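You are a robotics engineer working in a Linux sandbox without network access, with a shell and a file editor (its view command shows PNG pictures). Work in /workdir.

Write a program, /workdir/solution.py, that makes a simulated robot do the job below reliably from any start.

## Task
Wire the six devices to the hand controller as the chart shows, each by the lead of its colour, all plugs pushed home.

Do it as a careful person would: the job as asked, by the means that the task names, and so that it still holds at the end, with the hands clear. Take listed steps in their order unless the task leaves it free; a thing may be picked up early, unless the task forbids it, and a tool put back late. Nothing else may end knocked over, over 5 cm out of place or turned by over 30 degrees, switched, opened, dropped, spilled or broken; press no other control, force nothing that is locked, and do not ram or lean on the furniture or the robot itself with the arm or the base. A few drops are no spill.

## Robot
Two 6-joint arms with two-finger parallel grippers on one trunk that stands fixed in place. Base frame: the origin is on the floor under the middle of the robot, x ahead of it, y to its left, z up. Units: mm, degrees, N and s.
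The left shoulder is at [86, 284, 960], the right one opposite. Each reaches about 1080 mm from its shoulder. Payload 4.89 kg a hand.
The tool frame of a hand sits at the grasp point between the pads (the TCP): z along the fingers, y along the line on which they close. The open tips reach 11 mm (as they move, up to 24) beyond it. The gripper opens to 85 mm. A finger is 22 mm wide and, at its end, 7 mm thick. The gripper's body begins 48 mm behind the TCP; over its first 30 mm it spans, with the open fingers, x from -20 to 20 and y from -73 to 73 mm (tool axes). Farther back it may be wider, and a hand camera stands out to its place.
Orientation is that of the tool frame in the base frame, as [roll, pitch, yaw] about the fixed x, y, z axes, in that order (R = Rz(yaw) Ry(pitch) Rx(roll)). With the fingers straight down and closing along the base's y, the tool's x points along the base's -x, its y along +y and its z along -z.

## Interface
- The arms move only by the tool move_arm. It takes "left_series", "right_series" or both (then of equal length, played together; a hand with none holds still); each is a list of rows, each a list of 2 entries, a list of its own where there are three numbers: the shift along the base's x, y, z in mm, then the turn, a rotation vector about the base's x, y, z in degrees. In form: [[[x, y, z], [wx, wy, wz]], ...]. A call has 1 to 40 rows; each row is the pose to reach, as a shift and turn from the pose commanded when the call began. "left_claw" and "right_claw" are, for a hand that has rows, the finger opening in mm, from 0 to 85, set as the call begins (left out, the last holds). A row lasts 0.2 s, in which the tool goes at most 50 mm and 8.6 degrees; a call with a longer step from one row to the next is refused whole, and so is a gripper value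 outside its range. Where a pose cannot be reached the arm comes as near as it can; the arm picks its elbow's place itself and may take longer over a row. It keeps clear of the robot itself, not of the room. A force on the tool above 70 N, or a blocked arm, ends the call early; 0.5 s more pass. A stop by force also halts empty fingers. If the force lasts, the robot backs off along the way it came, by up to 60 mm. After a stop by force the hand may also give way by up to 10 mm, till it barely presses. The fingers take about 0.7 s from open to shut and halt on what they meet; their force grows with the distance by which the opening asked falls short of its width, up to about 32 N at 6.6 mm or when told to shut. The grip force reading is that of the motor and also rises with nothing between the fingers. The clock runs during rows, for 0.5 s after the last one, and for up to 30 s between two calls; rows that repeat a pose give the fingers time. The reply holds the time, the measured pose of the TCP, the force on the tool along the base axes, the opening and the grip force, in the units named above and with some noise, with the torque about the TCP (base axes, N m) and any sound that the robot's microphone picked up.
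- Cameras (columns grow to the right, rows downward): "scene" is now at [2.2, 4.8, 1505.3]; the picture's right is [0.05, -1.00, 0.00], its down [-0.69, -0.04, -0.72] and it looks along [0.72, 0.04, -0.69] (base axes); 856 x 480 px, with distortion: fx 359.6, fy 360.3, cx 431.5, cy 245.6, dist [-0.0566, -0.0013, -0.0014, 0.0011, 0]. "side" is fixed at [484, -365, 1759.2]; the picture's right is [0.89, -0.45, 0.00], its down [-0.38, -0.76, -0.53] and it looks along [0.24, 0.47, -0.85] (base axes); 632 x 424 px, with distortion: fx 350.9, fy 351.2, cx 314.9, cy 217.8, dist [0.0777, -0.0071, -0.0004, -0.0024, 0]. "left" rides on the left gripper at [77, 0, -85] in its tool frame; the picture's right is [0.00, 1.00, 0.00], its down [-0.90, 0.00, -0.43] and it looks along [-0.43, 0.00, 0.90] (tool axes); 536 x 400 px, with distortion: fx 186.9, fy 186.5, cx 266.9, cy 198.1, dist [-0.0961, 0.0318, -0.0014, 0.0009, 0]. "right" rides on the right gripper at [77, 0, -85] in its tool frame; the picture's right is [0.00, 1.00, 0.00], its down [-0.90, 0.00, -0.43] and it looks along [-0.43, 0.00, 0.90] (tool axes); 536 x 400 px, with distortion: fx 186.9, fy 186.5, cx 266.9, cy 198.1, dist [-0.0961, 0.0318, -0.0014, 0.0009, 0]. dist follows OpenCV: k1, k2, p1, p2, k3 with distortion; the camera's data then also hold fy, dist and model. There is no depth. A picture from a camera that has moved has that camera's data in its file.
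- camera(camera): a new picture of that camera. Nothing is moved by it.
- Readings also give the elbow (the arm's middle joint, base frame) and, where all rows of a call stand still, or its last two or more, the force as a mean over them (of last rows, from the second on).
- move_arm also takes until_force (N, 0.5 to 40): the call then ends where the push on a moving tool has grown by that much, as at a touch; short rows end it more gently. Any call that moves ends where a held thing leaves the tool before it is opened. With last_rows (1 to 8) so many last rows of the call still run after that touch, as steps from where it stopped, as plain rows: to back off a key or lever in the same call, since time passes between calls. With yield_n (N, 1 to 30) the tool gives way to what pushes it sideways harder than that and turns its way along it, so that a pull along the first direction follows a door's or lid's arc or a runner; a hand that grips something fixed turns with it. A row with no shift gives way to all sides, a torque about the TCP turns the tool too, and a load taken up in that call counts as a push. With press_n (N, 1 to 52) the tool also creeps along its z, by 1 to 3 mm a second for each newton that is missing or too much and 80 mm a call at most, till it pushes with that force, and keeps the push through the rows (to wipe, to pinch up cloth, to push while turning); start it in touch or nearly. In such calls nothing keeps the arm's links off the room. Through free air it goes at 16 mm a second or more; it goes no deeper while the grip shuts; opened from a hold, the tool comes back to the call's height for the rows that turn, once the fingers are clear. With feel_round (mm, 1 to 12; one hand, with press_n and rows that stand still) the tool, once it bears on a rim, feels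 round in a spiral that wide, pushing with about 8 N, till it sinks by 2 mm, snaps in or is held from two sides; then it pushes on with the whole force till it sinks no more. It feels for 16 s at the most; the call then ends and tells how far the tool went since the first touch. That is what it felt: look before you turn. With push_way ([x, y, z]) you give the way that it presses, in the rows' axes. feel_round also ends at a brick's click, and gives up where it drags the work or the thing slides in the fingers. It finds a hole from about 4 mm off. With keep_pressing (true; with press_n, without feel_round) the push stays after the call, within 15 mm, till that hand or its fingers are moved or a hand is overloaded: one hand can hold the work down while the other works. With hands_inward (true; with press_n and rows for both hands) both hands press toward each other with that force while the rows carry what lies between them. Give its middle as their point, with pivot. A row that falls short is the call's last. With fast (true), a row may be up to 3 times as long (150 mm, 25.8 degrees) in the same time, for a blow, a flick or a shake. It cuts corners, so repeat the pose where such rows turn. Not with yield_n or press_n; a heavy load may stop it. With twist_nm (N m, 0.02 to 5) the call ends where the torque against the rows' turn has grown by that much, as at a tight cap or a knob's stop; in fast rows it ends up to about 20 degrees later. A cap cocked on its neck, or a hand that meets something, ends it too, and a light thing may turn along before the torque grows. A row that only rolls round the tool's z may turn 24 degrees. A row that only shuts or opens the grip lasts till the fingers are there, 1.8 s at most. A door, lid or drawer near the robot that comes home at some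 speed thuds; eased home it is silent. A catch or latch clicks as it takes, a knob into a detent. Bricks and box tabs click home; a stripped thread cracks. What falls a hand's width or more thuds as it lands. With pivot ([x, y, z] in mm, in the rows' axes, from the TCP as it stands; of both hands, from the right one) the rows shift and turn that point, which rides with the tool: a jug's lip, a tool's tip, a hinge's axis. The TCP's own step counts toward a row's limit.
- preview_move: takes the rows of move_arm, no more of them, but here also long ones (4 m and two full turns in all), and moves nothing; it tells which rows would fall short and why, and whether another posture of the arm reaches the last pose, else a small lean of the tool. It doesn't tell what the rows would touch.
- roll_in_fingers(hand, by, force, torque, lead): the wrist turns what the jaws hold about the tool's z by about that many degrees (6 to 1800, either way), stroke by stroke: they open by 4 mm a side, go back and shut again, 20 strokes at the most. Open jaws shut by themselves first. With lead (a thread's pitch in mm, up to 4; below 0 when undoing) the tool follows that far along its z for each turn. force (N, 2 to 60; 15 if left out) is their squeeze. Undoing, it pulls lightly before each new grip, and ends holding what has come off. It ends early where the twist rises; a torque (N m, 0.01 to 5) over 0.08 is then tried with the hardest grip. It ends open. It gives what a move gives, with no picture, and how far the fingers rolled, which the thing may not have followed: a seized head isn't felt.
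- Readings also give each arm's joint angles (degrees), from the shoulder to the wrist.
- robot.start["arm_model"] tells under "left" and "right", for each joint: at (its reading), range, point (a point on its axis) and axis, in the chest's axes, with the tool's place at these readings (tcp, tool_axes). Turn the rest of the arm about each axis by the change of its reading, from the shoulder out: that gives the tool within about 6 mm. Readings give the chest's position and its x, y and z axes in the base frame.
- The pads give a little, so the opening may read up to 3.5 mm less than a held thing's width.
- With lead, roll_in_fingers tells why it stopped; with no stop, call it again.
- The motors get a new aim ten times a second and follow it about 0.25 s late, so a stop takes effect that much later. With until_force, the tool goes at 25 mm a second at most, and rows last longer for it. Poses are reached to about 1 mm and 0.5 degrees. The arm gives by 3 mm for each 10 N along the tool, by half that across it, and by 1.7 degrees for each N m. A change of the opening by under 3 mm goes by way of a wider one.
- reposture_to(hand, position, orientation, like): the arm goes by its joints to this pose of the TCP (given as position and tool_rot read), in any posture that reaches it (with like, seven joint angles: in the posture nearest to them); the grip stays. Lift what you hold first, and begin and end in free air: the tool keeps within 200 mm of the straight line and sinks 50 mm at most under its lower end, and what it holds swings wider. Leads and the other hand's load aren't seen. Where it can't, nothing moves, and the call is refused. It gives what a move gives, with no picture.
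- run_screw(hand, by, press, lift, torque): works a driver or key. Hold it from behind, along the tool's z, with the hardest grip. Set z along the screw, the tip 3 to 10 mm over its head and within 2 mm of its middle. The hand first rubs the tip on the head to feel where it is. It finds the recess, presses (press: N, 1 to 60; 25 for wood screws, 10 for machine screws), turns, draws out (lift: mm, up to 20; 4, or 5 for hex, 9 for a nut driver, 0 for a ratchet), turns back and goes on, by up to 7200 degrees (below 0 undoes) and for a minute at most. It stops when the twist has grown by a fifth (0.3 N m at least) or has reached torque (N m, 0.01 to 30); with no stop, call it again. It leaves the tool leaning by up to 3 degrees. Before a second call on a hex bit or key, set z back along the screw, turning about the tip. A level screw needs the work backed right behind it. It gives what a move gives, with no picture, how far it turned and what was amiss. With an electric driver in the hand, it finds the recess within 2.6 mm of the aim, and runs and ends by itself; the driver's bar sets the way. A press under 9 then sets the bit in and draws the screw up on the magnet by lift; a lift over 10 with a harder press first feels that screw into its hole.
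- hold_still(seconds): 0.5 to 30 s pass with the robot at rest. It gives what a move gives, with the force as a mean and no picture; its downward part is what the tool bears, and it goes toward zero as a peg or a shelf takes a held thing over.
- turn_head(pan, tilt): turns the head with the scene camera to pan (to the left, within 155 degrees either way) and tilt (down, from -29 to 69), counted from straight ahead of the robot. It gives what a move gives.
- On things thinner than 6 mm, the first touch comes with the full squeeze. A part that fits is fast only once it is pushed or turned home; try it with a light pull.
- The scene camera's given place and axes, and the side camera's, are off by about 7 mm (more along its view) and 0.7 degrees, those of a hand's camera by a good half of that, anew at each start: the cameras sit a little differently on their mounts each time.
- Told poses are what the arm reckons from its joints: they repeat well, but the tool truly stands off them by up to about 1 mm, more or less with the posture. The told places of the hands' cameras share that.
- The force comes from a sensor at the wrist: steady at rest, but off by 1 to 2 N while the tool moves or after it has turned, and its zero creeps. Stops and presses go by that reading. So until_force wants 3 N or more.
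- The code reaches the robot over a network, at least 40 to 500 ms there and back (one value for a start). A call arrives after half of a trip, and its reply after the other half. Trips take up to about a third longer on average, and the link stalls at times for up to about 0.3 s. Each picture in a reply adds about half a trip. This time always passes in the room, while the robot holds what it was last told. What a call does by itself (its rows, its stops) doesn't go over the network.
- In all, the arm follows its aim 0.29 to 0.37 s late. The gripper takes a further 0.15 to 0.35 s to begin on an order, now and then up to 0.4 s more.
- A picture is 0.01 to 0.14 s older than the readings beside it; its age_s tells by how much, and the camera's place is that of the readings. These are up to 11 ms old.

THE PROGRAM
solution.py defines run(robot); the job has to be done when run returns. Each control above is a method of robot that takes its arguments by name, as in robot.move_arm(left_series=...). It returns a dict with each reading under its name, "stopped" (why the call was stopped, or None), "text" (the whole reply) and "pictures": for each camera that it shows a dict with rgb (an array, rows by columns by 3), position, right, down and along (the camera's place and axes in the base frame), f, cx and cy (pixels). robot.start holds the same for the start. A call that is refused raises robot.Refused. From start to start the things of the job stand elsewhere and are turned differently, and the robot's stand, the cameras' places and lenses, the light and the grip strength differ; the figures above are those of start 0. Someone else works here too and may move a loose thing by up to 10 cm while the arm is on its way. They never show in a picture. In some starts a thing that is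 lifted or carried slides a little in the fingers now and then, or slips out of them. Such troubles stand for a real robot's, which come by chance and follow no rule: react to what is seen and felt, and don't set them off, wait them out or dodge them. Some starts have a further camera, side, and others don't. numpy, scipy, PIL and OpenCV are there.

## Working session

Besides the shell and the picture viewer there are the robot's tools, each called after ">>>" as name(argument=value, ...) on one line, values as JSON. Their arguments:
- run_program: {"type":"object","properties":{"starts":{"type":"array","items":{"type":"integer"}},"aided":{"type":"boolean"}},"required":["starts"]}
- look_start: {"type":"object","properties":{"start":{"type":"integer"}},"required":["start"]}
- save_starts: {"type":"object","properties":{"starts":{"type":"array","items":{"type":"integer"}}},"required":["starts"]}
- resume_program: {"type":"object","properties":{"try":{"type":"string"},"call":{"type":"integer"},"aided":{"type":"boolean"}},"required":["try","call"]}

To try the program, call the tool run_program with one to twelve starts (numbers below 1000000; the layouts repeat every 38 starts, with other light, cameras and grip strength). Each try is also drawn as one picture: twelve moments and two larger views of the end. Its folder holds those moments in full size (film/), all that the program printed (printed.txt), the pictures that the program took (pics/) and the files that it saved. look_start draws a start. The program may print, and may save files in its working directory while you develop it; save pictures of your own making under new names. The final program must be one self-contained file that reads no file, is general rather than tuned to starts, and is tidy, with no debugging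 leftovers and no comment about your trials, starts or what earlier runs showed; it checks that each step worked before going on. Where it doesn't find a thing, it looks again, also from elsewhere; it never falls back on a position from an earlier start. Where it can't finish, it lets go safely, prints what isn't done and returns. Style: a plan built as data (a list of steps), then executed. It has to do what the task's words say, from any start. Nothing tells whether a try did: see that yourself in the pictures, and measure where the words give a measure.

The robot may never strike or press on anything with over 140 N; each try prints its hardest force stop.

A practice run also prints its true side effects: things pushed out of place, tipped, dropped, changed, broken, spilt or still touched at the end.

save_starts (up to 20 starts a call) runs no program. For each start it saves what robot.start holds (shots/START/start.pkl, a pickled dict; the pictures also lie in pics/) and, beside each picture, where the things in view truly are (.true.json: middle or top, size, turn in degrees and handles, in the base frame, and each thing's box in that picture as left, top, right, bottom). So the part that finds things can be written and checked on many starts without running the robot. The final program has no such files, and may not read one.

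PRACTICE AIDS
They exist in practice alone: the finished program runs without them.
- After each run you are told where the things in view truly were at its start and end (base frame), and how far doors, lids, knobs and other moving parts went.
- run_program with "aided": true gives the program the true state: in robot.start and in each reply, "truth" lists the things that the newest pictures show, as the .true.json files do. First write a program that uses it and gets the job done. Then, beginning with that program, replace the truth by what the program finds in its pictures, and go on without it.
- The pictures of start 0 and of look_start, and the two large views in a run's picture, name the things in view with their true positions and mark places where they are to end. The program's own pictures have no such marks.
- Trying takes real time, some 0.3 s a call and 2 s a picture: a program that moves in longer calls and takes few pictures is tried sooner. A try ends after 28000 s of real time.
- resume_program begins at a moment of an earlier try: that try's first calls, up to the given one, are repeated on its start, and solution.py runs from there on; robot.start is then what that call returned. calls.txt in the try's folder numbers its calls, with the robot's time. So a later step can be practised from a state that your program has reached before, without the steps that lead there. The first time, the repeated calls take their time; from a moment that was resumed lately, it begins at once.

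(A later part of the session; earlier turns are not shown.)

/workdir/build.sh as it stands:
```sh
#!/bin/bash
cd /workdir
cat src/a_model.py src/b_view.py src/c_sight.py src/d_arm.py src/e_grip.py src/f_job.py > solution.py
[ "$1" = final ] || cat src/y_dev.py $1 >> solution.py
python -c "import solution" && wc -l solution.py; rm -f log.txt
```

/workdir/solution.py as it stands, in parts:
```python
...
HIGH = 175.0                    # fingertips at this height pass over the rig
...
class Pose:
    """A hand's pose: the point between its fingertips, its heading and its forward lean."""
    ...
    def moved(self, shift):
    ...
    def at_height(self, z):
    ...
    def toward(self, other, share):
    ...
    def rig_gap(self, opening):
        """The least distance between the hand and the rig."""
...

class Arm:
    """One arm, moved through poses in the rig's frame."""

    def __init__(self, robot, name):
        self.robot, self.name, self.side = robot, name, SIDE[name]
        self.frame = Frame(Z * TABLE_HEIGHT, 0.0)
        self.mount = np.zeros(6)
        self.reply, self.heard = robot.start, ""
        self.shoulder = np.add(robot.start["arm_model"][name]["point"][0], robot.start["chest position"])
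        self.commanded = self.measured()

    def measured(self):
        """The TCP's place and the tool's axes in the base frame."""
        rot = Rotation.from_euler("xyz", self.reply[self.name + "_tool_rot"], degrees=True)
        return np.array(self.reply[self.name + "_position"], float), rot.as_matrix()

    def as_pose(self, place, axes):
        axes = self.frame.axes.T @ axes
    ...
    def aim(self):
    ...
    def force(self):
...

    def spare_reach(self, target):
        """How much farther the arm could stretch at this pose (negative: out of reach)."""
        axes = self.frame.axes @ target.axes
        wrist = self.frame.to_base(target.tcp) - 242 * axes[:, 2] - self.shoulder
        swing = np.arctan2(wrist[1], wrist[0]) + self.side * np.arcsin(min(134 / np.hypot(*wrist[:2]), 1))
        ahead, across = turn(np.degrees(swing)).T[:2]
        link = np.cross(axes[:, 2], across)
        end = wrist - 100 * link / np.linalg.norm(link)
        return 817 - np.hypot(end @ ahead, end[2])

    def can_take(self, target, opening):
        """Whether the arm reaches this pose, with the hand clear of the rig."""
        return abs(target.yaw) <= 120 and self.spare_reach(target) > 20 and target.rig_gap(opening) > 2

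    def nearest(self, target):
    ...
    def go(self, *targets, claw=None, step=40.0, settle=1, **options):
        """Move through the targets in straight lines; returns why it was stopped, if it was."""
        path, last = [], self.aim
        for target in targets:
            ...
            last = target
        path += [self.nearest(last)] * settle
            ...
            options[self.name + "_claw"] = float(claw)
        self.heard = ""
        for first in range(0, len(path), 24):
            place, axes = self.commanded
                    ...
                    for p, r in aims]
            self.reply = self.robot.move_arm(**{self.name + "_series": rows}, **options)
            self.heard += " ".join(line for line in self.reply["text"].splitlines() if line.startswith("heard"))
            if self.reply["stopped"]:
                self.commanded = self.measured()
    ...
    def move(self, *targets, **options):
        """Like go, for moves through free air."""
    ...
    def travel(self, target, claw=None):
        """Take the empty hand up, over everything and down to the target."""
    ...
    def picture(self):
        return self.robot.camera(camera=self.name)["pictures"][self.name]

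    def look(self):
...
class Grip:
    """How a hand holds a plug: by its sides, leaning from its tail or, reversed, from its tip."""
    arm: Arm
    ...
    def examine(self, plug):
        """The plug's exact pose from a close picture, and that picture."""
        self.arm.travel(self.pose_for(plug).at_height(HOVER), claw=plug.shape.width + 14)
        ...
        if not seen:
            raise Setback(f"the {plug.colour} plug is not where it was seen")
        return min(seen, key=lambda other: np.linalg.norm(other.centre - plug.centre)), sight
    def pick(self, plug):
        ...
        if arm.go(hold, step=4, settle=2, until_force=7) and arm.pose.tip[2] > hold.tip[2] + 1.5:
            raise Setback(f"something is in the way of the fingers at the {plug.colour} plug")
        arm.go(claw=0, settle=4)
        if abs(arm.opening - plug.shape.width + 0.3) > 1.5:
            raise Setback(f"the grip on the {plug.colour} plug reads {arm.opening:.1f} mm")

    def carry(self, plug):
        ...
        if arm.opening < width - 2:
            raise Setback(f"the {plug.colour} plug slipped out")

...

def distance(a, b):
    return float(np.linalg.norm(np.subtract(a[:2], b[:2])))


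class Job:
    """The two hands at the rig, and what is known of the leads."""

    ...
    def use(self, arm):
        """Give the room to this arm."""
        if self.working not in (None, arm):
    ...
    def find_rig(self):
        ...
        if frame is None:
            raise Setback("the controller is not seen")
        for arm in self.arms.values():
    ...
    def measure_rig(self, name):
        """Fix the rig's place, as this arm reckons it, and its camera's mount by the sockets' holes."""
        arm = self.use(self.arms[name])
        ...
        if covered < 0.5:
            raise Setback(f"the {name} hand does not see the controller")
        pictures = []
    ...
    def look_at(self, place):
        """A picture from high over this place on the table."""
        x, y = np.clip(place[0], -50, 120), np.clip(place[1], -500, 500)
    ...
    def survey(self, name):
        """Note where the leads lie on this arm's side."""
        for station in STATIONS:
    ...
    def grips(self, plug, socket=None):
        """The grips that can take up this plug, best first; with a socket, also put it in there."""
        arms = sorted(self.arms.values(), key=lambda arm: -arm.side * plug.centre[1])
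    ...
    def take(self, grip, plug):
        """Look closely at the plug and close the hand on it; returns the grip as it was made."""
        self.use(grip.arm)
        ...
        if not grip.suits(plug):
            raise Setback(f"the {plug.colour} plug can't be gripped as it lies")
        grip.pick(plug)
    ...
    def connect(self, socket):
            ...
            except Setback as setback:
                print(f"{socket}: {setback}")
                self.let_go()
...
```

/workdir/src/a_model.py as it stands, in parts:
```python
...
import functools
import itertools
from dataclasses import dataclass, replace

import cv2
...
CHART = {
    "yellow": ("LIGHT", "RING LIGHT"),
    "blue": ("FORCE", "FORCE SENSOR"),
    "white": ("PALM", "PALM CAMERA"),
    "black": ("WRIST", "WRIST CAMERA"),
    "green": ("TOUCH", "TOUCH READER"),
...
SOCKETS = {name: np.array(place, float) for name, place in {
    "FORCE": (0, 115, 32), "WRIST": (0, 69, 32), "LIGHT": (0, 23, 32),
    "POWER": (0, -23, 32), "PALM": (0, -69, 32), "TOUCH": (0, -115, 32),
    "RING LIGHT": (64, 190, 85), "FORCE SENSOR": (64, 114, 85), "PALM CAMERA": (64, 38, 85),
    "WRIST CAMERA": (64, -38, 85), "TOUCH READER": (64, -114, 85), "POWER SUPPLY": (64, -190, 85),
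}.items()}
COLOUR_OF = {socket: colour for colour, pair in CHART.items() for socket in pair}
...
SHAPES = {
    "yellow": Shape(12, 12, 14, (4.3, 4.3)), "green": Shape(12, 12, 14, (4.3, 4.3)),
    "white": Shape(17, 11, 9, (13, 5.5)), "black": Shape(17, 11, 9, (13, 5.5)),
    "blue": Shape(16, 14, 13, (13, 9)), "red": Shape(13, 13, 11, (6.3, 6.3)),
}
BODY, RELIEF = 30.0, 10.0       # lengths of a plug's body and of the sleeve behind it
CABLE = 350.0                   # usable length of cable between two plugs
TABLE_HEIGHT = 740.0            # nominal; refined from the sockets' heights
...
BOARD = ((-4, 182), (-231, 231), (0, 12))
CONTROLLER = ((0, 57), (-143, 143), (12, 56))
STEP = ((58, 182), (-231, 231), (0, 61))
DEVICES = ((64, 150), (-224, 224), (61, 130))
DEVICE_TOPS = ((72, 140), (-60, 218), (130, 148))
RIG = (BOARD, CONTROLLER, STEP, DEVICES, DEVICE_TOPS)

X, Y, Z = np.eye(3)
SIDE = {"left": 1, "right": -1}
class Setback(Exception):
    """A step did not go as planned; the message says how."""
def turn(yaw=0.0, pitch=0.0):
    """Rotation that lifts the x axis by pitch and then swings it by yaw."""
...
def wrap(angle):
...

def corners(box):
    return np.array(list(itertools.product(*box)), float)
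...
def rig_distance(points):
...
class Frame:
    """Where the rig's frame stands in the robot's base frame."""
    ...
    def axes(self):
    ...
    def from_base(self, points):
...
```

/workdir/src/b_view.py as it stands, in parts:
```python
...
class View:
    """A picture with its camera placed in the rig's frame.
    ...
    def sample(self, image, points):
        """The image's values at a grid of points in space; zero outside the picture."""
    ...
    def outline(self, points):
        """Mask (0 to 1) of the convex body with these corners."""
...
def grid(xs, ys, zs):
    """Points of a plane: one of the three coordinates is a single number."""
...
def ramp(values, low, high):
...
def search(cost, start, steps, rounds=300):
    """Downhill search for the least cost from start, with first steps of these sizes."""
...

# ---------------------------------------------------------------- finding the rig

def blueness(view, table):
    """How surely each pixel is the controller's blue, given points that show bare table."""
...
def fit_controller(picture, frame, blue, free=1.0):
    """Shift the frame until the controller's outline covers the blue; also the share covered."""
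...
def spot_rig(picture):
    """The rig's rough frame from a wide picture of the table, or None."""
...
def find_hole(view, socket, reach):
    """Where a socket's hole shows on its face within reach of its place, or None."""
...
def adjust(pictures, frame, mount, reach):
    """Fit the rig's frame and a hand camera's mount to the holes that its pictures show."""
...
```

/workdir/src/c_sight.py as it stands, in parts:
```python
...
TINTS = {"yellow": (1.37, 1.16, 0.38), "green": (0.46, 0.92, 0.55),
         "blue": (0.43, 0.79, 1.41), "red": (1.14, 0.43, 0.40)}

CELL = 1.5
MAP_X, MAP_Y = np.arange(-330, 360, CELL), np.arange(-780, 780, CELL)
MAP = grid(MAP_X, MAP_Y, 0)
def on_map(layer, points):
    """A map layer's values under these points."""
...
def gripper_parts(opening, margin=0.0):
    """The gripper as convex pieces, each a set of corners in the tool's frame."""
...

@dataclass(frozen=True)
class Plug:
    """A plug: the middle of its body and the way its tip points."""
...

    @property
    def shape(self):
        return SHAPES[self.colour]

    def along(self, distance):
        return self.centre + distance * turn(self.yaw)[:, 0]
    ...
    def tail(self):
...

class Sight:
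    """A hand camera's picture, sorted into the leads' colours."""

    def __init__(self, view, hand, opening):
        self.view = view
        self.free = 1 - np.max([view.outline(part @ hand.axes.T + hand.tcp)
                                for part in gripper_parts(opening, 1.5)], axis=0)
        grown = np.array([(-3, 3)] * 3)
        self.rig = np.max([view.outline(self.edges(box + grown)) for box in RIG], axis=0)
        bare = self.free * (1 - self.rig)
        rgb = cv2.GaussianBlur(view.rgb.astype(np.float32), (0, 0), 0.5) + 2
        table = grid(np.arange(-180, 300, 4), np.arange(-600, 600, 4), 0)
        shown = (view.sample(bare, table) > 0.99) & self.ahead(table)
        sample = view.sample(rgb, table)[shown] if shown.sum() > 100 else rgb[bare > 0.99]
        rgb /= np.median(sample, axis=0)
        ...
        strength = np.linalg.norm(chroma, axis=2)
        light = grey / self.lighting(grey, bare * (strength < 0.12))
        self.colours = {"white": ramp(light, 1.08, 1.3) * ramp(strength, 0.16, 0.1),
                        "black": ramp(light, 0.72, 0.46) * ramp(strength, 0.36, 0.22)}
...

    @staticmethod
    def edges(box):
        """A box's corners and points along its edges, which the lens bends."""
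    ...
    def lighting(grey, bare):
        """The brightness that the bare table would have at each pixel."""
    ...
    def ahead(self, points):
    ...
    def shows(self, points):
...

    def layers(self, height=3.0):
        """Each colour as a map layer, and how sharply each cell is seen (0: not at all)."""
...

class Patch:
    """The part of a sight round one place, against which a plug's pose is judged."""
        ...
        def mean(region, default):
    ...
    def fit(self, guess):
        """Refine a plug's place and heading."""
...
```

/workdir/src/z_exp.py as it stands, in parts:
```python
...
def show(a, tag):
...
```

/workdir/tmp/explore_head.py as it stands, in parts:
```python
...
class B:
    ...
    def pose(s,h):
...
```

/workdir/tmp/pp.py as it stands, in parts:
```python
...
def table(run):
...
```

View /workdir/tmp/a.png

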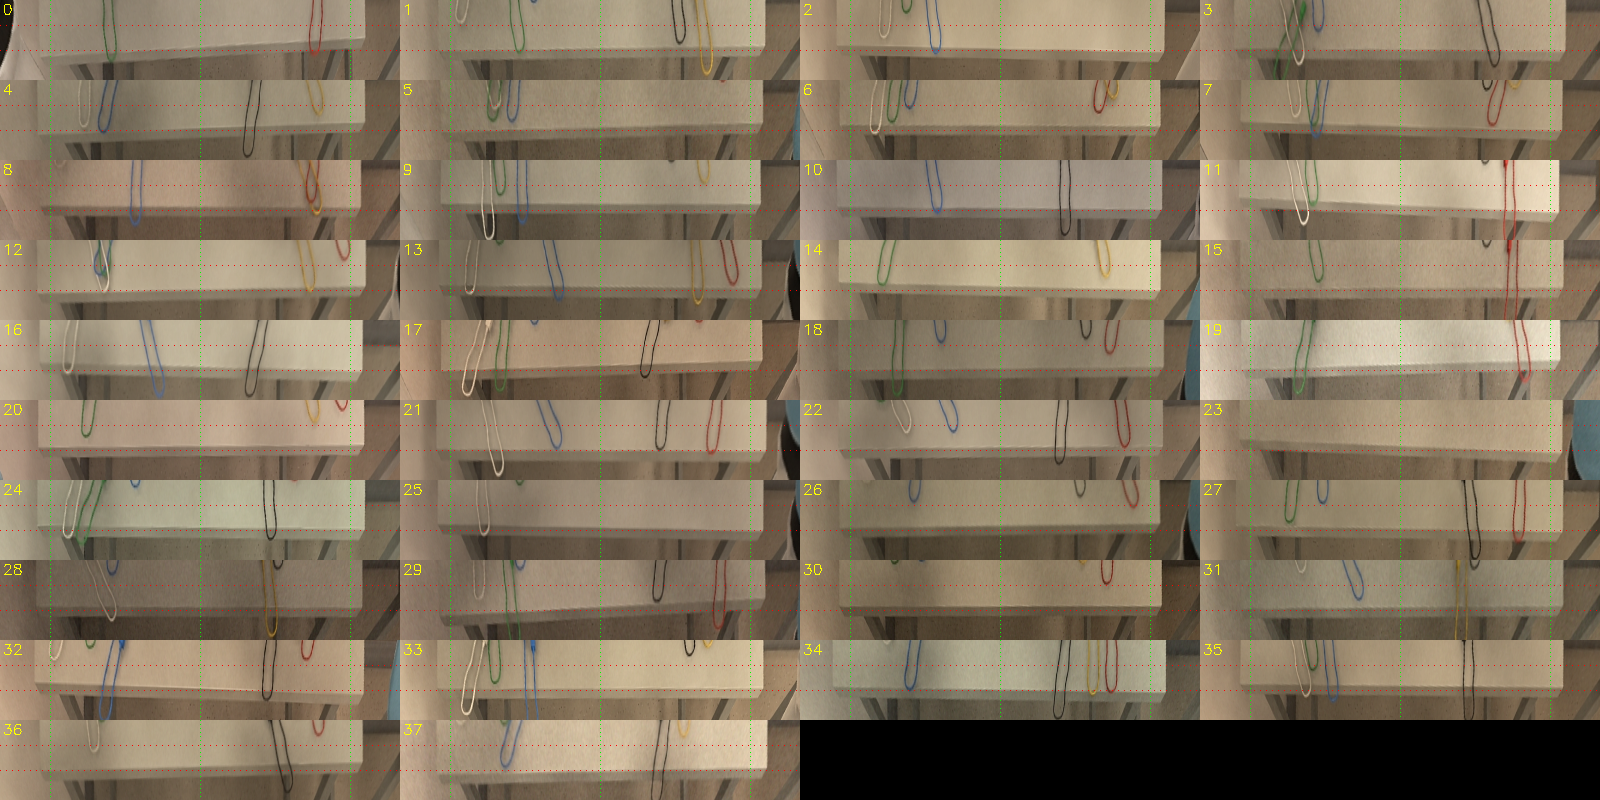

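```bash
cd /workdir && mkdir -p old && cp -r src old/src_v1 && python - <<'E'
import re
def sub(path, old, new):
    s=open(path).read(); assert s.count(old)==1,(path,old,s.count(old)); open(path,'w').write(s.replace(old,new))
A,B,C,D='src/a_model.py','src/b_view.py','src/c_sight.py','src/d_arm.py'
sub(A,'import itertools\n','import itertools\nimport re\n')
sub(A,'''RIG = (BOARD, CONTROLLER, STEP, DEVICES, DEVICE_TOPS)
''','''RIG = (BOARD, CONTROLLER, STEP, DEVICES, DEVICE_TOPS)
SEATED_PLUGS = (((-40, 0), (-123, 123), (25, 39)), ((24, 64), (-197, 197), (78, 92)))
''')
sub(A,'''def corners(box):''','''def distance(a, b):
    """The distance between two places as seen from above."""
    return float(np.linalg.norm(np.subtract(a[:2], b[:2])))


def corners(box):''')
# sight
s=open(C).read()
s=s.replace('''MAP_X, MAP_Y = np.arange(-330, 360, CELL), np.arange(-780, 780, CELL)''','''MAP_X, MAP_Y = np.arange(-200, 310, CELL), np.arange(-660, 660, CELL)''')
s=s.replace("CELL = 1.5","CELL = 3.0")
s=s.replace("for box in RIG], axis=0)\n        bare","for box in RIG + SEATED_PLUGS], axis=0)\n        bare")
i=s.index('        self.colours = {"white"'); j=s.index('    @staticmethod\n    def edges')
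s=s[:i]+'''        self.colours = {"white": ramp(light, 1.06, 1.2) * ramp(strength, 0.16, 0.1),
                        "black": ramp(light, 0.62, 0.4) * ramp(strength, 0.36, 0.22)}
        for colour, tint in TINTS.items():
            own = np.array(tint, np.float32) / np.mean(tint) - 1
            share = chroma @ own / (own @ own)
            agreement = share * np.linalg.norm(own) / (strength + 1e-6)
            self.colours[colour] = ramp(share, 0.2, 0.65) * ramp(agreement, 0.84, 0.93) * ramp(light, 0.12, 0.2)
        self.colours = {colour: image * self.free for colour, image in self.colours.items()}

'''+s[j:]
s=s.replace('''        self.rig = np.max([view.outline(self.edges(box + grown)) for box in RIG + SEATED_PLUGS], axis=0)
        bare = self.free * (1 - self.rig)
''','''        self.free *= 1 - np.max([view.outline(self.edges(box + grown)) for box in RIG + SEATED_PLUGS], axis=0)
''')
s=s.replace("view.sample(bare, table) > 0.99","view.sample(self.free, table) > 0.99").replace("rgb[bare > 0.99]","rgb[self.free > 0.99]").replace("self.lighting(grey, bare * (strength","self.lighting(grey, self.free * (strength")
i=s.index('    def layers(self'); j=s.index('class Patch')
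s=s[:i]+'''    def room(self, colours):
        """For each cell of the map, how far it is to a lead of these colours or to a part not seen."""
        points = MAP + Z * 3
        clear = (self.view.sample(self.free, points) > 0.99) & self.ahead(points)
        for colour in colours:
            clear &= self.view.sample(cv2.dilate(self.colours[colour], np.ones((2, 2))), points) < 0.5
        return cv2.distanceTransform(clear.astype(np.uint8), cv2.DIST_L2, 3) * CELL

    def crowding(self, centre, yaw, width, colours):
        """The share of the fingers' room on both sides of a thing that leads of these colours take."""
        across = np.arange(3, 16) + width / 2
        beside = grid(np.arange(-14, 12), np.r_[-across, across], 0) @ turn(yaw).T + (*centre[:2], 3)
        return float(np.mean(np.any([self.view.sample(self.colours[colour], beside) > 0.7 for colour in colours], axis=0)))

    def cable(self, plug):
        """Places along the cable behind a plug, each with the cable's heading there."""
        place, yaw = np.r_[plug.tail[:2], 3.5], plug.yaw
        swings = np.arange(-30, 31, 3)
        for _ in range(20):
            fan = [[place - step * turn(yaw + swing)[:, 0] for step in (6, 9, 12, 15)] for swing in swings]
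            support = self.view.sample(self.colours[plug.colour], fan).mean(axis=1)
            if support.max() < 0.35:
                return
            yaw += np.average(swings, weights=np.maximum(support - 0.7 * support.max(), 0))
            place = place - 6 * turn(yaw)[:, 0]
            yield place, yaw

    def plugs(self, colour, around=None, radius=25.0):
        """The plugs of this colour that lie on the table, best first."""
        level = SHAPES[colour].height / 2
        points = MAP + Z * (level + 2)
        usable = self.ahead(points) & (np.linalg.norm(points - self.view.eye, axis=-1) < 480)
        if around is not None:
            usable &= np.linalg.norm(points[..., :2] - around[:2], axis=-1) < radius
        flat = self.view.sample(self.colours[colour], points) * usable
        blobs = cv2.GaussianBlur(flat, (0, 0), 1.5) * (cv2.blur(flat, (17, 17)) < 0.5)
        peaks = np.argwhere((blobs > 0.45) & (blobs >= cv2.dilate(blobs, np.ones((5, 5)))))
        found = []
        for i, j in sorted(peaks, key=lambda peak: -blobs[tuple(peak)])[:10]:
            centre = np.r_[points[i, j, :2], level]
            patch = Patch(self, colour, centre)
            guess = min((Plug(colour, centre, yaw) for yaw in range(-180, 180, 15)), key=patch.cost)
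            found += [patch.fit(guess), patch.fit(replace(guess, yaw=guess.yaw + 180))]
        return distinct(plug for plug in found if plug.score > 0.55 and self.shows([plug.tail, plug.along(10)]))


'''+s[j:]
s=s.replace('''class Sight:
    """A hand''','''def distinct(plugs):
    """The plugs, best first, without those that are poorer readings of a better one."""
    kept = []
    for plug in sorted(plugs, key=lambda plug: -plug.score):
        if all(distance(plug.along(a), other.along(b)) > 9 for other in kept for a in (-8, 8) for b in (-16, -4, 8)):
            kept.append(plug)
    return kept


class Sight:
    """A hand''')
open(C,'w').write(s)
# arm
sub(D,'''class Arm:
    """One arm, moved through poses in the rig's frame."""

    def __init__(self, robot, name):
        self.robot, self.name, self.side = robot, name, SIDE[name]
        self.frame = Frame(Z * TABLE_HEIGHT, 0.0)
        self.mount = np.zeros(6)
        self.reply, self.heard = robot.start, ""
        self.shoulder = np.add(robot.start["arm_model"][name]["point"][0], robot.start["chest position"])
''','''class Link:
    """The robot's controls, with a record of the plugs' sounds: a snap going home, a pop coming out."""

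    def __init__(self, robot):
        self.robot, self.sounds = robot, []

    def call(self, control, **arguments):
        try:
            reply = getattr(self.robot, control)(**arguments)
        except self.robot.Refused as refusal:
            raise Setback(f"{control} was refused: {refusal}") from refusal
        for line in re.findall(r"^heard.*", reply["text"], re.MULTILINE):
            self.sounds += re.findall(r"snap|pop", line)
        return reply

    def picture(self, camera):
        return self.call("camera", camera=camera)["pictures"][camera]


class Arm:
    """One arm, moved through poses in the rig's frame."""

    def __init__(self, link, name):
        self.link, self.name, self.side = link, name, SIDE[name]
        self.frame = Frame(Z * TABLE_HEIGHT, 0.0)
        self.mount = np.zeros(6)
        self.reply = link.robot.start
        self.shoulder = np.add(self.reply["arm_model"][name]["point"][0], self.reply["chest position"])
''')
sub(D,'''        self.heard = ""
        for first''','''        for first''')
sub(D,'''            self.reply = self.robot.move_arm(**{self.name + "_series": rows}, **options)
            self.heard += " ".join(line for line in self.reply["text"].splitlines() if line.startswith("heard"))
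''','''            self.reply = self.link.call("move_arm", **{self.name + "_series": rows}, **options)
''')
sub(D,'''        return self.robot.camera(camera=self.name)["pictures"][self.name]''','''        return self.link.picture(self.name)''')
sub(D,'''    def can_take(self, target, opening):
        """Whether the arm reaches this pose, with the hand clear of the rig."""
        return abs(target.yaw) <= 120 and self.spare_reach(target) > 20 and target.rig_gap(opening) > 2
''','''    def can_take(self, target, opening, margin=0.0):
        """Whether the arm reaches this pose, with the hand clear of the rig."""
        return (abs(target.yaw) <= 125 - margin and self.spare_reach(target) > 12 + margin
                and target.rig_gap(opening) > 2 + margin)
''')
sub(D,'''    def spare_reach(self''','''    @property
    def holding(self):
        return self.reply[self.name + "_finger_force"] > 10 and self.opening > 2

    def spare_reach(self''')
E
cat > src/e_grip.py <<'E'


# ---------------------------------------------------------------- handling a plug

LANE, CARRY = -70.0, 110.0      # plugs are carried along this x, at this height
HANG = 450.0                    # from this height a lead hangs free
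LANDING_X = -85.0               # a hanging lead is laid out along this line,
SPAN = 275.0                    # its plugs this far apart
HOVER = 65.0                    # fingertip height for the close look at a plug
SNAG = 7.0                      # a pull that means a cable is caught; a seated plug stands more


def seated_plug(socket):
    return Plug(COLOUR_OF[socket], SOCKETS[socket] - X * BODY / 2, 0.0)


@dataclass(frozen=True)
class Grip:
    """How a hand holds a plug: by its sides, leaning from its tail or, reversed, from its tip."""
    arm: Arm
    lean: float
    reverse: bool = False
    clearance: float = 1.5      # of the fingertips over the plug's underside

    def pose_for(self, plug):
        rise = self.clearance + 11 * abs(np.sin(np.radians(self.lean))) - plug.shape.height / 2
        tip = plug.centre + turn(plug.yaw) @ (-1, 0, rise)
        return Pose(tip, wrap(plug.yaw + 180 * self.reverse), self.lean)

    def suits(self, plug, margin=0.0):
        return self.arm.can_take(self.pose_for(plug), plug.shape.width + 14, margin)

    def examine(self, plug):
        """The plug's exact pose from a close picture, and that picture."""
        self.arm.travel(self.pose_for(plug).at_height(HOVER), claw=plug.shape.width + 14)
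        sight = self.arm.look()
        fits = [Patch(sight, plug.colour, plug.centre).fit(plug), *sight.plugs(plug.colour, around=plug.centre)]
        fits = [fit for fit in distinct(fits) if fit.score > 0.5]
        if not fits:
            raise Setback(f"the {plug.colour} plug is not where it was seen")
        return min(fits, key=lambda fit: distance(fit.centre, plug.centre)), sight

    def close_on(self, plug):
        """Come down on the plug from over it and shut the fingers."""
        arm, hold = self.arm, self.pose_for(plug)
        arm.move(hold.at_height(arm.aim.tip[2]), hold.moved(Z * 25), step=25, settle=0)
        if arm.go(hold, step=4, settle=2, until_force=7) and arm.pose.tip[2] > hold.tip[2] + 1.5:
            raise Setback(f"something is in the way of the fingers at the {plug.colour} plug")
        arm.go(claw=0, settle=4)
        if abs(arm.opening - plug.shape.width + 0.3) > 1.2:
            raise Setback(f"the grip on the {plug.colour} plug reads {arm.opening:.1f} mm")

    def take_along(self, plug, *targets, **options):
        """Move through free air with the plug, and make sure that it is still held."""
        self.arm.move(*targets, **options)
        if self.arm.opening < plug.shape.width - 2.5:
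            raise Setback(f"the {plug.colour} plug slipped out")

    def carry(self, plug):
        """Lift the held plug and take it round the rig's front to over this pose."""
        here, there = self.arm.aim, self.pose_for(plug)
        if here.tip[2] < CARRY - 5:
            inward = Y * np.clip(there.tip[1] - here.tip[1], -25, 25) * (here.tip[0] < LANE + 30)
            self.take_along(plug, here.moved(Z * 15), here.moved(inward).at_height(CARRY), step=10,
                            settle=0, until_force=SNAG)
        route = []
        if here.tip[0] > LANE + 30:
            route.append(replace(here.toward(there, 0.4), tip=np.array([LANE, here.tip[1], CARRY])))
        if there.tip[0] > LANE:
            route.append(replace(there, tip=np.array([LANE, there.tip[1], CARRY])))
        self.take_along(plug, *route, there.at_height(CARRY), step=25)

    def hoist(self, goal, side):
        """Lift the whole lead clear, then lay it out from this side toward the held plug's goal."""
        here = self.arm.aim

        def over(spread, height):
            place = np.array([LANDING_X, goal.centre[1] + side * (SPAN - spread), height])
            return self.pose_for(replace(goal, centre=place, yaw=-90.0 * side))

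        top = replace(here, tip=np.array([min(here.tip[0], 60), here.tip[1], HANG]))
        front = replace(top.toward(over(0, HANG), 0.5), tip=np.array([LANE, here.tip[1], HANG]))
        self.take_along(goal, here.moved(Z * 60), top, step=20, settle=0, until_force=SNAG)
        self.take_along(goal, front, over(30, HANG), step=20, settle=3)
        self.take_along(goal, over(30, 370), over(100, 290), over(190, 180), step=15)

    def lay(self, plug):
        hold = self.pose_for(plug)
        self.carry(plug)
        self.arm.move(hold.moved(Z * 20), step=25, settle=0)
        self.arm.go(hold.moved(Z * 0.5), step=4, until_force=6)
        self.release()

    def release(self):
        arm = self.arm
        arm.go(claw=arm.opening + 13, settle=3)
        arm.go(arm.aim.moved(-30 * arm.aim.axes[:, 2]), step=15, settle=0)

    def insert(self, socket):
        """Take the held plug to the socket, push it home and let go."""
        arm, plug = self.arm, seated_plug(socket)
        home = self.pose_for(plug)
        gap = X * (plug.shape.tip + 7)
        self.carry(replace(plug, centre=plug.centre - gap - X * 4))
        self.take_along(plug, home.moved(-gap - X * 4), step=15)
        self.take_along(plug, home.moved(-gap), step=4, settle=2)
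        before = len(arm.link.sounds)
        arm.go(home.moved(X * 12), step=2, until_force=17)
        if "snap" not in arm.link.sounds[before:]:
            arm.go(settle=2, press_n=18, feel_round=5, push_way=(arm.frame.axes @ X).tolist())
        if "snap" not in arm.link.sounds[before:] or not self.is_fast():
            self.draw_out(socket)
            raise Setback(f"the plug did not go home in {socket}")
        self.release()

    def is_fast(self):
        """Whether the held plug stands a light pull; it is pushed home again afterwards."""
        arm, before = self.arm, len(self.arm.link.sounds)
        arm.go(settle=3)
        rest, place = arm.force[0], arm.aim
        arm.go(place.moved(-X * 2.5), settle=3)
        fast = arm.force[0] - rest > 1.5 and "pop" not in arm.link.sounds[before:]
        arm.go(place.moved(X * 8), step=2, until_force=12)
        return fast

    def draw_out(self, socket):
        """Pull the held plug straight out of the socket and clear of the rig."""
        arm, before = self.arm, len(self.arm.link.sounds)
        out = self.pose_for(seated_plug(socket)).moved(-X * 30)
        arm.go(arm.aim.moved(-X * 18), out, step=3)
        del arm.link.sounds[before:]
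E
cat > src/f_job.py <<'E'


# ---------------------------------------------------------------- the job

# The leads in the middle of the rig go first, so the table beside the finished ones stays clear.
ORDER = ("black", "green", "white", "yellow", "red", "blue")
STATIONS = [(-40, 0), (-40, 300), (-40, -300), (110, 400), (110, -400), (-40, 480), (-40, -480)]
HEAD_POSES = (None, (0, 45), (-20, 40), (20, 40))
PINCH = 22.0                    # opening of the fingers before they pinch a cable


class Job:
    """The two hands at the rig, and what is known of the leads."""

    def __init__(self, robot):
        self.link = Link(robot)
        self.arms = {name: Arm(self.link, name) for name in SIDE}
        self.working = None
        self.seated = set()
        self.begun = []                                     # leads, in the order they were taken up
        self.last_seen, self.side = {}, {}
        self.overview = None
        self.misses = {colour: [] for colour in CHART}      # places where a plug could not be used

    def use(self, arm):
        """Give the room to this arm."""
        if self.working not in (None, arm):
            self.working.park()
        self.working = arm
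        return arm

    def open_sockets(self, colour):
        return [socket for socket in CHART[colour] if socket not in self.seated]

    def anchor(self, colour):
        """The socket that holds one end of a half-finished lead."""
        return next((socket for socket in CHART[colour] if socket in self.seated), None)

    def loose_colours(self):
        return [colour for colour in CHART if self.open_sockets(colour)]

    # -------- looking

    def find_rig(self, attempt):
        if HEAD_POSES[attempt]:
            self.link.call("turn_head", pan=HEAD_POSES[attempt][0], tilt=HEAD_POSES[attempt][1])
        frame = spot_rig(self.link.picture("scene"))
        if frame is None:
            raise Setback("the controller is not seen")
        for arm in self.arms.values():
            arm.frame = frame

    def measure_rig(self, name, attempt):
        """Fix the rig's place, as this arm reckons it, and its camera's mount by the sockets' holes."""
        arm = self.use(self.arms[name])
        s, aside = arm.side, (0, 30, -30)[attempt] * Y
        arm.travel(pose(-30, 40 * s, HIGH, 0, 35).moved(aside), claw=85)
        picture = arm.picture()
        view = View(picture, arm.frame)
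        blue = blueness(view, grid(np.arange(-150, -20, 5), np.arange(-200, 200, 5), 0))
        frame, covered = fit_controller(picture, arm.frame, blue, unhidden(view, arm.pose, arm.opening))
        if covered < 0.5:
            raise Setback(f"the {name} hand does not see the controller")
        arm.frame, mount, pictures = frame, np.zeros(6), []
        for x, y, z, yaw, lean in ((-10, 0, 125, 0, 35), (-25, -40, 80, 0, 25), (-25, 70, 80, 0, 25),
                                   (-30, 70, 95, -40, 35), (-30, 10, 95, 35, 35), (-40, 30, 70, 0, 45),
                                   (-30, 30, 130, 0, 15)):
            arm.move(pose(x, y * s, z, yaw * s, lean).moved(aside), settle=2)
            pictures.append(arm.picture())
        for reach in (8, 3, 2):
            frame, mount = adjust(pictures, frame, mount, reach)
        arm.frame, arm.mount = frame, mount

    def look_at(self, place):
        """A picture from high over this place on the table."""
        x, y = np.clip(place[0], -60, 120), np.clip(place[1], -500, 500)
        arm = self.working if self.working and abs(y) < 60 else self.arms["left" if y > 0 else "right"]
        self.use(arm).travel(pose(x, y, HIGH, 0, 15 if x > 50 else 5), claw=85)
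        return arm.look()

    def survey(self, name, attempt):
        """Note where the leads lie on this arm's side."""
        for station in STATIONS:
            if station[1] * SIDE[name] > 0:
                sight = self.look_at(np.add(station, (20 * attempt, 0)))
                for colour in CHART:
                    plugs = [plug for plug in sight.plugs(colour) if plug.score > 0.68][:2]
                    if len(plugs) > len(self.last_seen.get(colour, [])):
                        self.last_seen[colour] = [plug.centre for plug in plugs]

    def missed(self, plug):
        return sum(distance(plug.centre, place) < 15 for place in self.misses[plug.colour])

    def find(self, colour):
        """A lead's loose plugs, the handiest first: looked for where they should be, then all over."""
        anchor, count = self.anchor(colour), len(self.open_sockets(colour))
        hint = np.mean(self.last_seen.get(colour, [np.zeros(3)]), axis=0)
        found, sights = [], {}
        for place in [hint + X * 15] + sorted(STATIONS, key=lambda station: distance(station, hint)):
            if anchor and distance(place, SOCKETS[anchor]) > CABLE + 100:
                continue
            sight = self.look_at(place)
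            for plug in sight.plugs(colour):
                if not anchor or distance(plug.tail, seated_plug(anchor).tail) < CABLE + 25:
                    found.append(plug)
                    sights[id(plug)] = sight
            found = distinct(found)
            if sum(plug.score > 0.68 and self.missed(plug) < 2 for plug in found) >= count:
                break

        def merit(plug):
            crowding = sights[id(plug)].crowding(plug.centre, plug.yaw, plug.shape.width, self.loose_colours())
            return plug.score - crowding - 0.15 * self.missed(plug)

        found = sorted(sorted(found, key=lambda plug: self.missed(plug) >= 2)[:count], key=merit, reverse=True)
        if found:
            self.last_seen[colour] = [plug.centre for plug in found]
            self.side.setdefault(colour, 1 if found[0].centre[1] > 0 else -1)
            self.overview = sights[id(found[0])]
        return found

    # -------- choosing

    def grips(self, plug, socket=None, margin=0.0):
        """The grips that can take up this plug, best first; with a socket, also put it in there."""
        arms = sorted(self.arms.values(), key=lambda arm: -arm.side * plug.centre[1])
        leans = (20, 26, 32, 12) if socket else (20, 26, 32, 10, 0, -12)
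        for reverse in (False,) if socket else (False, True):
            for lean, arm in itertools.product(leans, arms):
                grip = Grip(arm, lean, reverse)
                if (socket is None or grip.suits(seated_plug(socket))) and grip.suits(plug, margin):
                    yield grip

    def best_spot(self, spots, penalty, usable):
        """Of these poses for a plug, the usable one with most room and least penalty."""
        colour = spots[0].colour
        room = self.overview.room([other for other in self.loose_colours() if other != colour])
        loops = [sorted(SOCKETS[socket][1] for socket in CHART[other])
                 for other in CHART if not self.open_sockets(other)]

        def cost(spot):
            places = np.array([spot.along(d) for d in (-35, -22, -10, 0, 12, 25)])
            apart = min([max(low - y, y - high) for low, high in loops for y in places[:, 1]], default=99)
            return penalty(spot) - min(on_map(room, places).min(), 28) - min(apart, 80) / 2

        spot = next(filter(usable, sorted(spots, key=cost)), None)
        if spot is None:
            raise Setback(f"there is no place to lay the {colour} plug")
        return spot

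    # -------- acting

    def take(self, grip, plug):
        """Look closely at the plug and close the hand on it; returns the grip as it was made."""
        self.use(grip.arm)
        self.misses[plug.colour].append(plug.centre)
        plug, sight = grip.examine(plug)
        if sight.crowding(plug.centre, plug.yaw, plug.shape.width, self.loose_colours()) > 0.06:
            grip = replace(grip, clearance=4.5)
        if not grip.suits(plug, margin=-1.5):
            raise Setback(f"the {plug.colour} plug can't be gripped as it lies")
        grip.close_on(plug)
        self.misses[plug.colour].pop()
        return grip

    def plug_in(self, grip, socket):
        """Seat the held plug. A lead's first plug is hoisted, which lays the other one out beside the rig."""
        colour = COLOUR_OF[socket]
        try:
            if not self.anchor(colour):
                grip.hoist(seated_plug(socket), self.side[colour])
                self.last_seen[colour] = [np.array([LANDING_X, SOCKETS[socket][1] + self.side[colour] * SPAN, 0])]
            grip.insert(socket)
        except Setback as setback:
            if grip.arm.holding and grip.arm.opening > SHAPES[colour].width - 2.5:
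                print(f"{socket}: {setback}")
                self.put_down(grip, socket)
                return
            raise
        self.seated.add(socket)

    def put_down(self, grip, socket):
        """Lay the held plug on clear table, from where a hand can take it to the socket."""
        colour = COLOUR_OF[socket]
        anchor, side = self.anchor(colour), self.side[colour]
        spots = [Plug(colour, np.array([x, side * y, SHAPES[colour].height / 2]), yaw)
                 for x in (-115, -100, -85, -70) for y in range(-90, 400 if anchor else 320, 15)
                 for yaw in (-75, -35, 0, 35, 75)]

        def penalty(spot):
            if not anchor:
                return abs(spot.yaw + 35 * side) / 10 + abs(spot.centre[0] + 75) / 8
            reach = spot.tail - seated_plug(anchor).tail
            outward = np.clip(np.degrees(np.arctan2(reach[1], 60)), -75, 75)
            return (max(np.linalg.norm(reach) - SPAN, 0) + abs(np.linalg.norm(reach) - 240) / 15
                    + abs(spot.yaw - outward) / 6 + abs(spot.centre[0] - LANDING_X) / 8)

        spot = self.best_spot(spots, penalty, lambda spot: grip.suits(spot) and any(self.grips(spot, socket, 10)))
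        if not anchor:
            if grip.arm.aim.tip[2] < CARRY and grip.arm.aim.tip[0] > LANE and abs(grip.arm.aim.tip[1]) < 230:
                grip.arm.move(grip.arm.aim.moved(X * (LANE - grip.arm.aim.tip[0]) + Z * 40), step=15, settle=0)
            grip.hoist(spot, side)
        grip.lay(spot)
        self.last_seen[colour] = [spot.centre] if anchor else [spot.centre, spot.centre + Y * side * SPAN]

    def drag(self, plug):
        """Draw a plug that can't be gripped into the open by its cable."""
        self.overview = self.look_at(plug.tail)
        arm, colours = self.working, self.loose_colours()
        holds = [Pose(np.r_[place[:2], 0.8], wrap(2 * yaw) / 2) for place, yaw in self.overview.cable(plug)]
        holds = [hold for hold in holds[3:] if arm.can_take(hold, PINCH, 3)][:8]
        if not holds:
            raise Setback(f"neither the {plug.colour} plug nor its cable can be gripped")
        hold = min(holds, key=lambda hold: self.overview.crowding(hold.tip, hold.yaw, 10, colours))
        spots = [replace(plug, centre=plug.centre + (x, y, 0))
                 for x in range(-150, 61, 15) for y in range(-90, 91, 15) if np.hypot(x, y) > 40]

        def usable(spot):
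            end = hold.moved(spot.centre - plug.centre)
            way = np.linspace(plug.centre, spot.centre, 6)
            return (min(end.tip[0], spot.centre[0]) > -140 and abs(spot.centre[1]) < 560
                    and rig_distance(way).min() > min(rig_distance(plug.centre) - 1, 15)
                    and arm.can_take(end, PINCH) and any(self.grips(spot, margin=15)))

        spot = self.best_spot(spots, lambda spot: distance(spot.centre, plug.centre) / 6, usable)
        arm.travel(hold.at_height(25), claw=PINCH)
        arm.go(hold, step=3, settle=2, until_force=5)
        arm.go(claw=0, settle=4)
        if not 1.5 < arm.opening < 5.5:
            raise Setback(f"the grip on the {plug.colour} cable reads {arm.opening:.1f} mm")
        end = hold.moved(spot.centre - plug.centre)
        arm.go(hold.moved(Z * 8), end.moved(Z * 8), end.moved(Z), step=8, until_force=SNAG)
        arm.go(claw=PINCH, settle=3)
        self.last_seen[plug.colour] = [spot.centre]

    def grip_seated(self, socket):
        """Close a hand on the plug in this socket."""
        plug = seated_plug(socket)
        grip = next(self.grips(plug, socket))
        self.use(grip.arm).travel(grip.pose_for(plug).at_height(CARRY + 20), claw=plug.shape.width + 14)
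        grip.close_on(plug)
        return grip

    def unplug(self, socket):
        """Take a lead's seated plug out again; returns the grip on it."""
        grip = self.grip_seated(socket)
        grip.draw_out(socket)
        self.seated.remove(socket)
        grip.arm.move(grip.arm.aim.moved(X * (LANE - grip.arm.aim.tip[0]) + Z * 20), step=10, settle=0)
        return grip

    def advance(self, colour):
        """Make the next move toward having this lead in its sockets."""
        socket, anchor = self.open_sockets(colour)[0], self.anchor(colour)
        plugs = self.find(colour)
        untried = [plug for plug in plugs if self.missed(plug) < 2]
        for plug in untried:
            for grip in self.grips(plug, socket):
                return self.plug_in(self.take(grip, plug), socket)
        for plug in untried:
            for grip in self.grips(plug):
                return self.put_down(self.take(grip, plug), socket)
        for plug in sorted(plugs, key=lambda plug: (self.missed(plug), plug.centre[0])):
            if self.missed(plug) < (3 if anchor else 6):
                self.misses[colour].append(plug.centre)
                return self.drag(plug)
        if not anchor:
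            raise Setback(f"no {colour} plug that can be gripped is seen")
        return self.put_down(self.unplug(anchor), CHART[colour][0])

    def let_go(self):
        """Set down whatever the working hand still holds."""
        arm = self.working
        if arm and arm.holding:
            here = arm.aim
            if here.tip[2] > 20 and not any(distance(here.tip, seated_plug(s).centre) < 8 for s in self.seated):
                there = replace(here, tip=np.array([LANDING_X, here.tip[1], max(here.tip[2], 60)]))
                arm.go(there, there.at_height(30), step=20, settle=0)
                arm.go(there.at_height(6), step=4, until_force=6)
            arm.go(claw=arm.opening + 13, settle=3)

    def wire(self, colour, attempt):
        """One move on a lead; False while there is more to do."""
        if colour not in self.begun:
            self.begun.append(colour)
        if self.open_sockets(colour):
            self.advance(colour)
        return not self.open_sockets(colour)

    def empty_sockets(self):
        """The sockets that should be filled and whose holes show."""
        empty = set()
        for y in (130, 0, -130):
            arm = self.use(self.arms["left" if y > 0 else "right"])
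            arm.travel(pose(-10, y, 140, 0, 30), claw=85)
            view = View(arm.picture(), arm.frame, arm.mount)
            empty |= {socket for socket in self.seated
                      if abs(SOCKETS[socket][1] - y) < 100 and find_hole(view, socket, 2) is not None}
        return empty

    def inspect(self, always, attempt):
        """See that the plugs are still in; after a pop that no empty socket explains, press each home."""
        popped = "pop" in self.link.sounds
        if not (popped or always):
            return
        empty = self.empty_sockets()
        self.seated -= empty
        if popped and not empty:
            for socket in sorted(self.seated):
                grip = self.grip_seated(socket)
                grip.arm.go(grip.arm.aim.moved(X * 14), step=2, until_force=17)
                grip.release()
        self.link.sounds.clear()

    def park(self, attempt):
        for arm in self.arms.values():
            arm.park()
        self.working = None


@dataclass(frozen=True)
class Step:
    """A step of the plan. Its action is given the attempt's number, and returns False to be called again."""
    title: str
    action: object
    attempts: int = 3
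    vital: bool = False


def make_plan(job):
    do = functools.partial
    plan = [Step("clearing the view", job.park, vital=True),
            Step("finding the rig", job.find_rig, len(HEAD_POSES), vital=True)]
    for name in SIDE:
        plan += [Step(f"measuring the rig with the {name} hand", do(job.measure_rig, name), vital=True),
                 Step(f"looking over the {name} leads", do(job.survey, name))]
    for _ in range(2):
        for colour in ORDER:
            plan += [Step(f"the {colour} lead", do(job.wire, colour), 14),
                     Step("checking for a pulled plug", do(job.inspect, False))]
        plan.append(Step("checking the sockets", do(job.inspect, True)))
    return plan


def perform(job, step):
    """Work at a step until it is done or its attempts are used up; whether it is done."""
    for attempt in range(step.attempts):
        try:
            if step.action(attempt) is not False:
                return True
        except Setback as setback:
            print(f"{step.title}: {setback}")
            job.let_go()
    return False


def run(robot):
    job = Job(robot)
    for step in make_plan(job):
        if not perform(job, step) and step.vital:
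            break
    perform(job, Step("taking the hands away", job.park))
    left_open = [socket for socket in SOCKETS if socket not in job.seated]
    print("Not done, no plug in: " + ", ".join(left_open) if left_open else "All twelve plugs are home.")
E
python - <<'E'
def sub(path, old, new):
    s=open(path).read(); assert s.count(old)==1,(path,old,s.count(old)); open(path,'w').write(s.replace(old,new))
C='/workdir/src/c_sight.py'
sub(C,'''        self.free = 1 - np.max([view.outline(part @ hand.axes.T + hand.tcp)
                                for part in gripper_parts(opening, 1.5)], axis=0)
''','''        self.free = unhidden(view, hand, opening)
''')
sub(C,'''@dataclass(frozen=True)
class Plug:''','''def unhidden(view, hand, opening):
    """Mask of the part of a hand camera's picture that its own gripper leaves free."""
    return 1 - np.max([view.outline(part @ hand.axes.T + hand.tcp) for part in gripper_parts(opening, 1.5)], axis=0)


@dataclass(frozen=True)
class Plug:''')
E
cat > src/y_dev.py <<'E'


# ---- development logging (not part of the final program)
import pickle as _pk, traceback as _tb
_log = open("log.txt", "w")
_state = dict(n=0, clock=0, data=[])
def LOG(*a):
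    print(f"[{_state['n']:03d} {_state['clock']:.0f}]", *a, file=_log, flush=True)
def _f(v):
    if isinstance(v, Plug): return f"<{v.colour} {np.round(v.centre,1).tolist()} y{v.yaw:.0f} s{v.score:.2f}>"
    if isinstance(v, Pose): return f"<{np.round(v.tip,1).tolist()} y{v.yaw:.0f} l{v.lean:.0f}>"
    if isinstance(v, Grip): return f"<{v.arm.name} l{v.lean} c{v.clearance}{' rev' if v.reverse else ''}>"
    if isinstance(v, np.ndarray): return str(np.round(v, 1).tolist())
    if isinstance(v, (list, tuple)): return "[" + ", ".join(_f(x) for x in v[:4]) + "]"
    if isinstance(v, (Sight, Job)) or callable(v): return ""
    return str(v)
def _wrap(cls, name, quiet=False):
    fn = getattr(cls, name)
    def w(*a, **k):
        if not quiet: LOG(">", name, *[_f(x) for x in a])
        try: r = fn(*a, **k)
        except Setback as e:
            if not getattr(e, "logged", 0): LOG("!!", name, e); e.logged = 1
            raise
        if r is not None: LOG("<", name, _f(r))
        if name == "measure_rig":
            arm = a[0].arms[a[1]]; LOG("CAL", arm.name, [float(x) for x in (*arm.frame.origin, arm.frame.yaw, *arm.mount)])
        return r
    setattr(cls, name, w)
for _n in "measure_rig find let_go put_down drag unplug grip_seated".split(): _wrap(Job, _n)
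for _n in "best_spot empty_sockets advance inspect".split(): _wrap(Job, _n, True)
for _n in "examine close_on lay insert hoist draw_out".split(): _wrap(Grip, _n)
_wrap(Grip, "is_fast", True)
_go = Arm.go
def _go2(self, *t, **k):
    n = len(self.link.sounds); r = _go(self, *t, **k)
    heard = [l for l in self.reply["text"].splitlines() if l.startswith("heard")]
    if r or heard or self.link.sounds[n:] or self.pose.tip[2] < 100 and (k.get("step", 40) < 10 or "claw" in k or k.get("settle") == 3):
        LOG("   go", self.name[0], _f(self.pose), "F", _f(self.force), "w", self.opening, {a: b for a, b in k.items() if a in ("claw", "until_force", "feel_round")}, (r or "").split("): ")[-1][:24], *heard)
    return r
Arm.go = _go2
def _pic2(self):
    reply = self.link.call("camera", camera=self.name)
    LOG("   pic", self.name, _f(self.pose), "w", self.opening)
    T = []
    for t in reply.get("truth") or []:
        if "plug" in t["name"]:
            c = t["name"].split()[0]; yaw = t["yaw"] + 90 - self.frame.yaw
            p = self.frame.from_base(t["centre"]) + turn(yaw)[:, 0] * (10 - SHAPES[c].tip) / 2
            T.append((c, p, wrap(yaw)))
            if np.linalg.norm(p[:2] - self.pose.tip[:2]) < 30: LOG("      true", c, _f(p), round(wrap(yaw), 1))
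    _state["data"].append((_state["n"], self.name, (self.pose.tip, self.pose.yaw, self.pose.lean), self.opening, T))
    return reply["pictures"][self.name]
Arm.picture = _pic2
class _Spy:
    def __init__(s, r): s._r = r
    def __getattr__(s, n):
        v = getattr(s._r, n)
        if n in ("start", "Refused"): return v
        def w(*a, **k):
            r = v(*a, **k); _state["n"] += 1
            if isinstance(r, dict): _state["clock"] = r.get("clock", _state["clock"])
            return r
        return w
_wire = Job.wire
def _wire2(self, colour, attempt):
    todo = self.open_sockets(colour)
    if todo: LOG("== wire", colour, attempt, todo)
    try: return _wire(self, colour, attempt)
    finally:
        if todo and (attempt > 1 or len(self.open_sockets(colour)) != 1): self.link.picture("scene")
Job.wire = _wire2
_run = run
def run(robot):
    robot = _Spy(robot)
    try: _run(robot)
    except Exception:
        LOG(_tb.format_exc()); print(_tb.format_exc()[-600:])
    robot.camera(camera="scene")
    _pk.dump(_state["data"], open("data.pkl", "wb"))
    print("clock", _state["clock"], "calls", _state["n"])
E
./build.sh
cat > tmp/ev.py <<'E'
"""close-look fits against the logged truth, for old runs"""
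import sys; sys.path.insert(0,'tmp')
from dat import *
from pp import table
import ast,time
for run in sorted(glob.glob('runs/010_*')):
    T=table(run); L=open(run+'/log.txt').read().split('\n'); seen=set()
    for i,l in enumerate(L):
        m=re.search(r'> examine .*<(\w+) (\[.*?\]) y(-?\d+)',l)
        if not m or m[1] not in sys.argv[1:]: continue
        p=S.Plug(m[1],np.array(eval(m[2])),float(m[3]))
        k=next(k for k in range(i,i+4) if '   pic ' in L[k]); n=int(L[k][1:].split()[0]); w=float(L[k].split()[-1])
        tr=[re.search(r'true (\w+) (\[.*?\]) (\S+)',x) for x in L[k+1:k+3]]; tr=[t for t in tr if t and t[1]==p.colour]
        if not tr or tr[0][2] in seen: continue
        seen.add(tr[0][2])
        s=sight(run,T[n].split('/')[-1][:-4],w); t0=time.time()
        fits=[S.Patch(s,p.colour,p.centre).fit(p),*s.plugs(p.colour,around=p.centre)]
        f=S.distinct(fits)
        q=min(f,key=lambda f:S.distance(f.centre,p.centre))
        e=(q.centre-eval(tr[0][2]))@S.turn(q.yaw)
        print(run[9:],n,p.colour,len(f),'err',e[:2].round(1),round(S.wrap(q.yaw-float(tr[0][3]))),'s%.2f'%q.score,'crowd %.2f'%s.crowding(q.centre,q.yaw,q.shape.width,[p.colour,'white','yellow','red','green','blue']),'%.1fs'%(time.time()-t0))
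E
python tmp/ev.py white black
```

```text
1249 solution.py
start0 227 white 1 err [-1.5 -1.2] 0 s0.87 crowd 0.00 0.1s
start0 246 white 1 err [-2.1  0.6] 0 s0.87 crowd 0.00 0.2s
start1 54 black 1 err [-2.2  0.5] 0 s0.91 crowd 0.00 0.1s
start1 217 white 1 err [-0.4  0.2] 1 s0.75 crowd 0.00 0.3s
start2 224 white 1 err [-0.9 -1.2] 0 s0.74 crowd 0.00 0.2s
start2 253 white 1 err [-0.1 -0.8] 1 s0.74 crowd 0.00 0.1s
start2 277 white 1 err [-1.3 -0.7] 0 s0.84 crowd 0.00 0.1s
start28 54 black 1 err [-2.4 -0.1] 1 s0.88 crowd 0.00 0.1s
start28 73 black 1 err [-3.1  0.1] -1 s0.88 crowd 0.00 0.1s
start28 222 white 1 err [-1.9 -0. ] -1 s0.86 crowd 0.00 0.1s
start28 241 white 1 err [-1.   1.1] 0 s0.82 crowd 0.00 0.1s
start34 54 black 1 err [-1.  -0.3] 0 s0.89 crowd 0.00 0.1s
start34 76 black 1 err [0.7 0. ] 1 s0.85 crowd 0.00 0.1s
start34 85 black 1 err [0.5 0.4] -1 s0.86 crowd 0.00 0.1s
start34 104 black 1 err [-1.8 -0.8] 0 s0.90 crowd 0.00 0.1s
start34 278 white 1 err [ 0.3 -0.9] -1 s0.83 crowd 0.09 0.1s
start34 315 white 1 err [ 2.5 -0.3] 2 s0.65 crowd 0.14 0.1s
start8 54 black 1 err [-1.   0.3] 0 s0.86 crowd 0.00 0.1s
start8 73 black 1 err [-9.3  1.1] -3 s0.77 crowd 0.00 0.1s
start8 248 white 1 err [0.9 0.2] 0 s0.74 crowd 0.00 0.2s
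```

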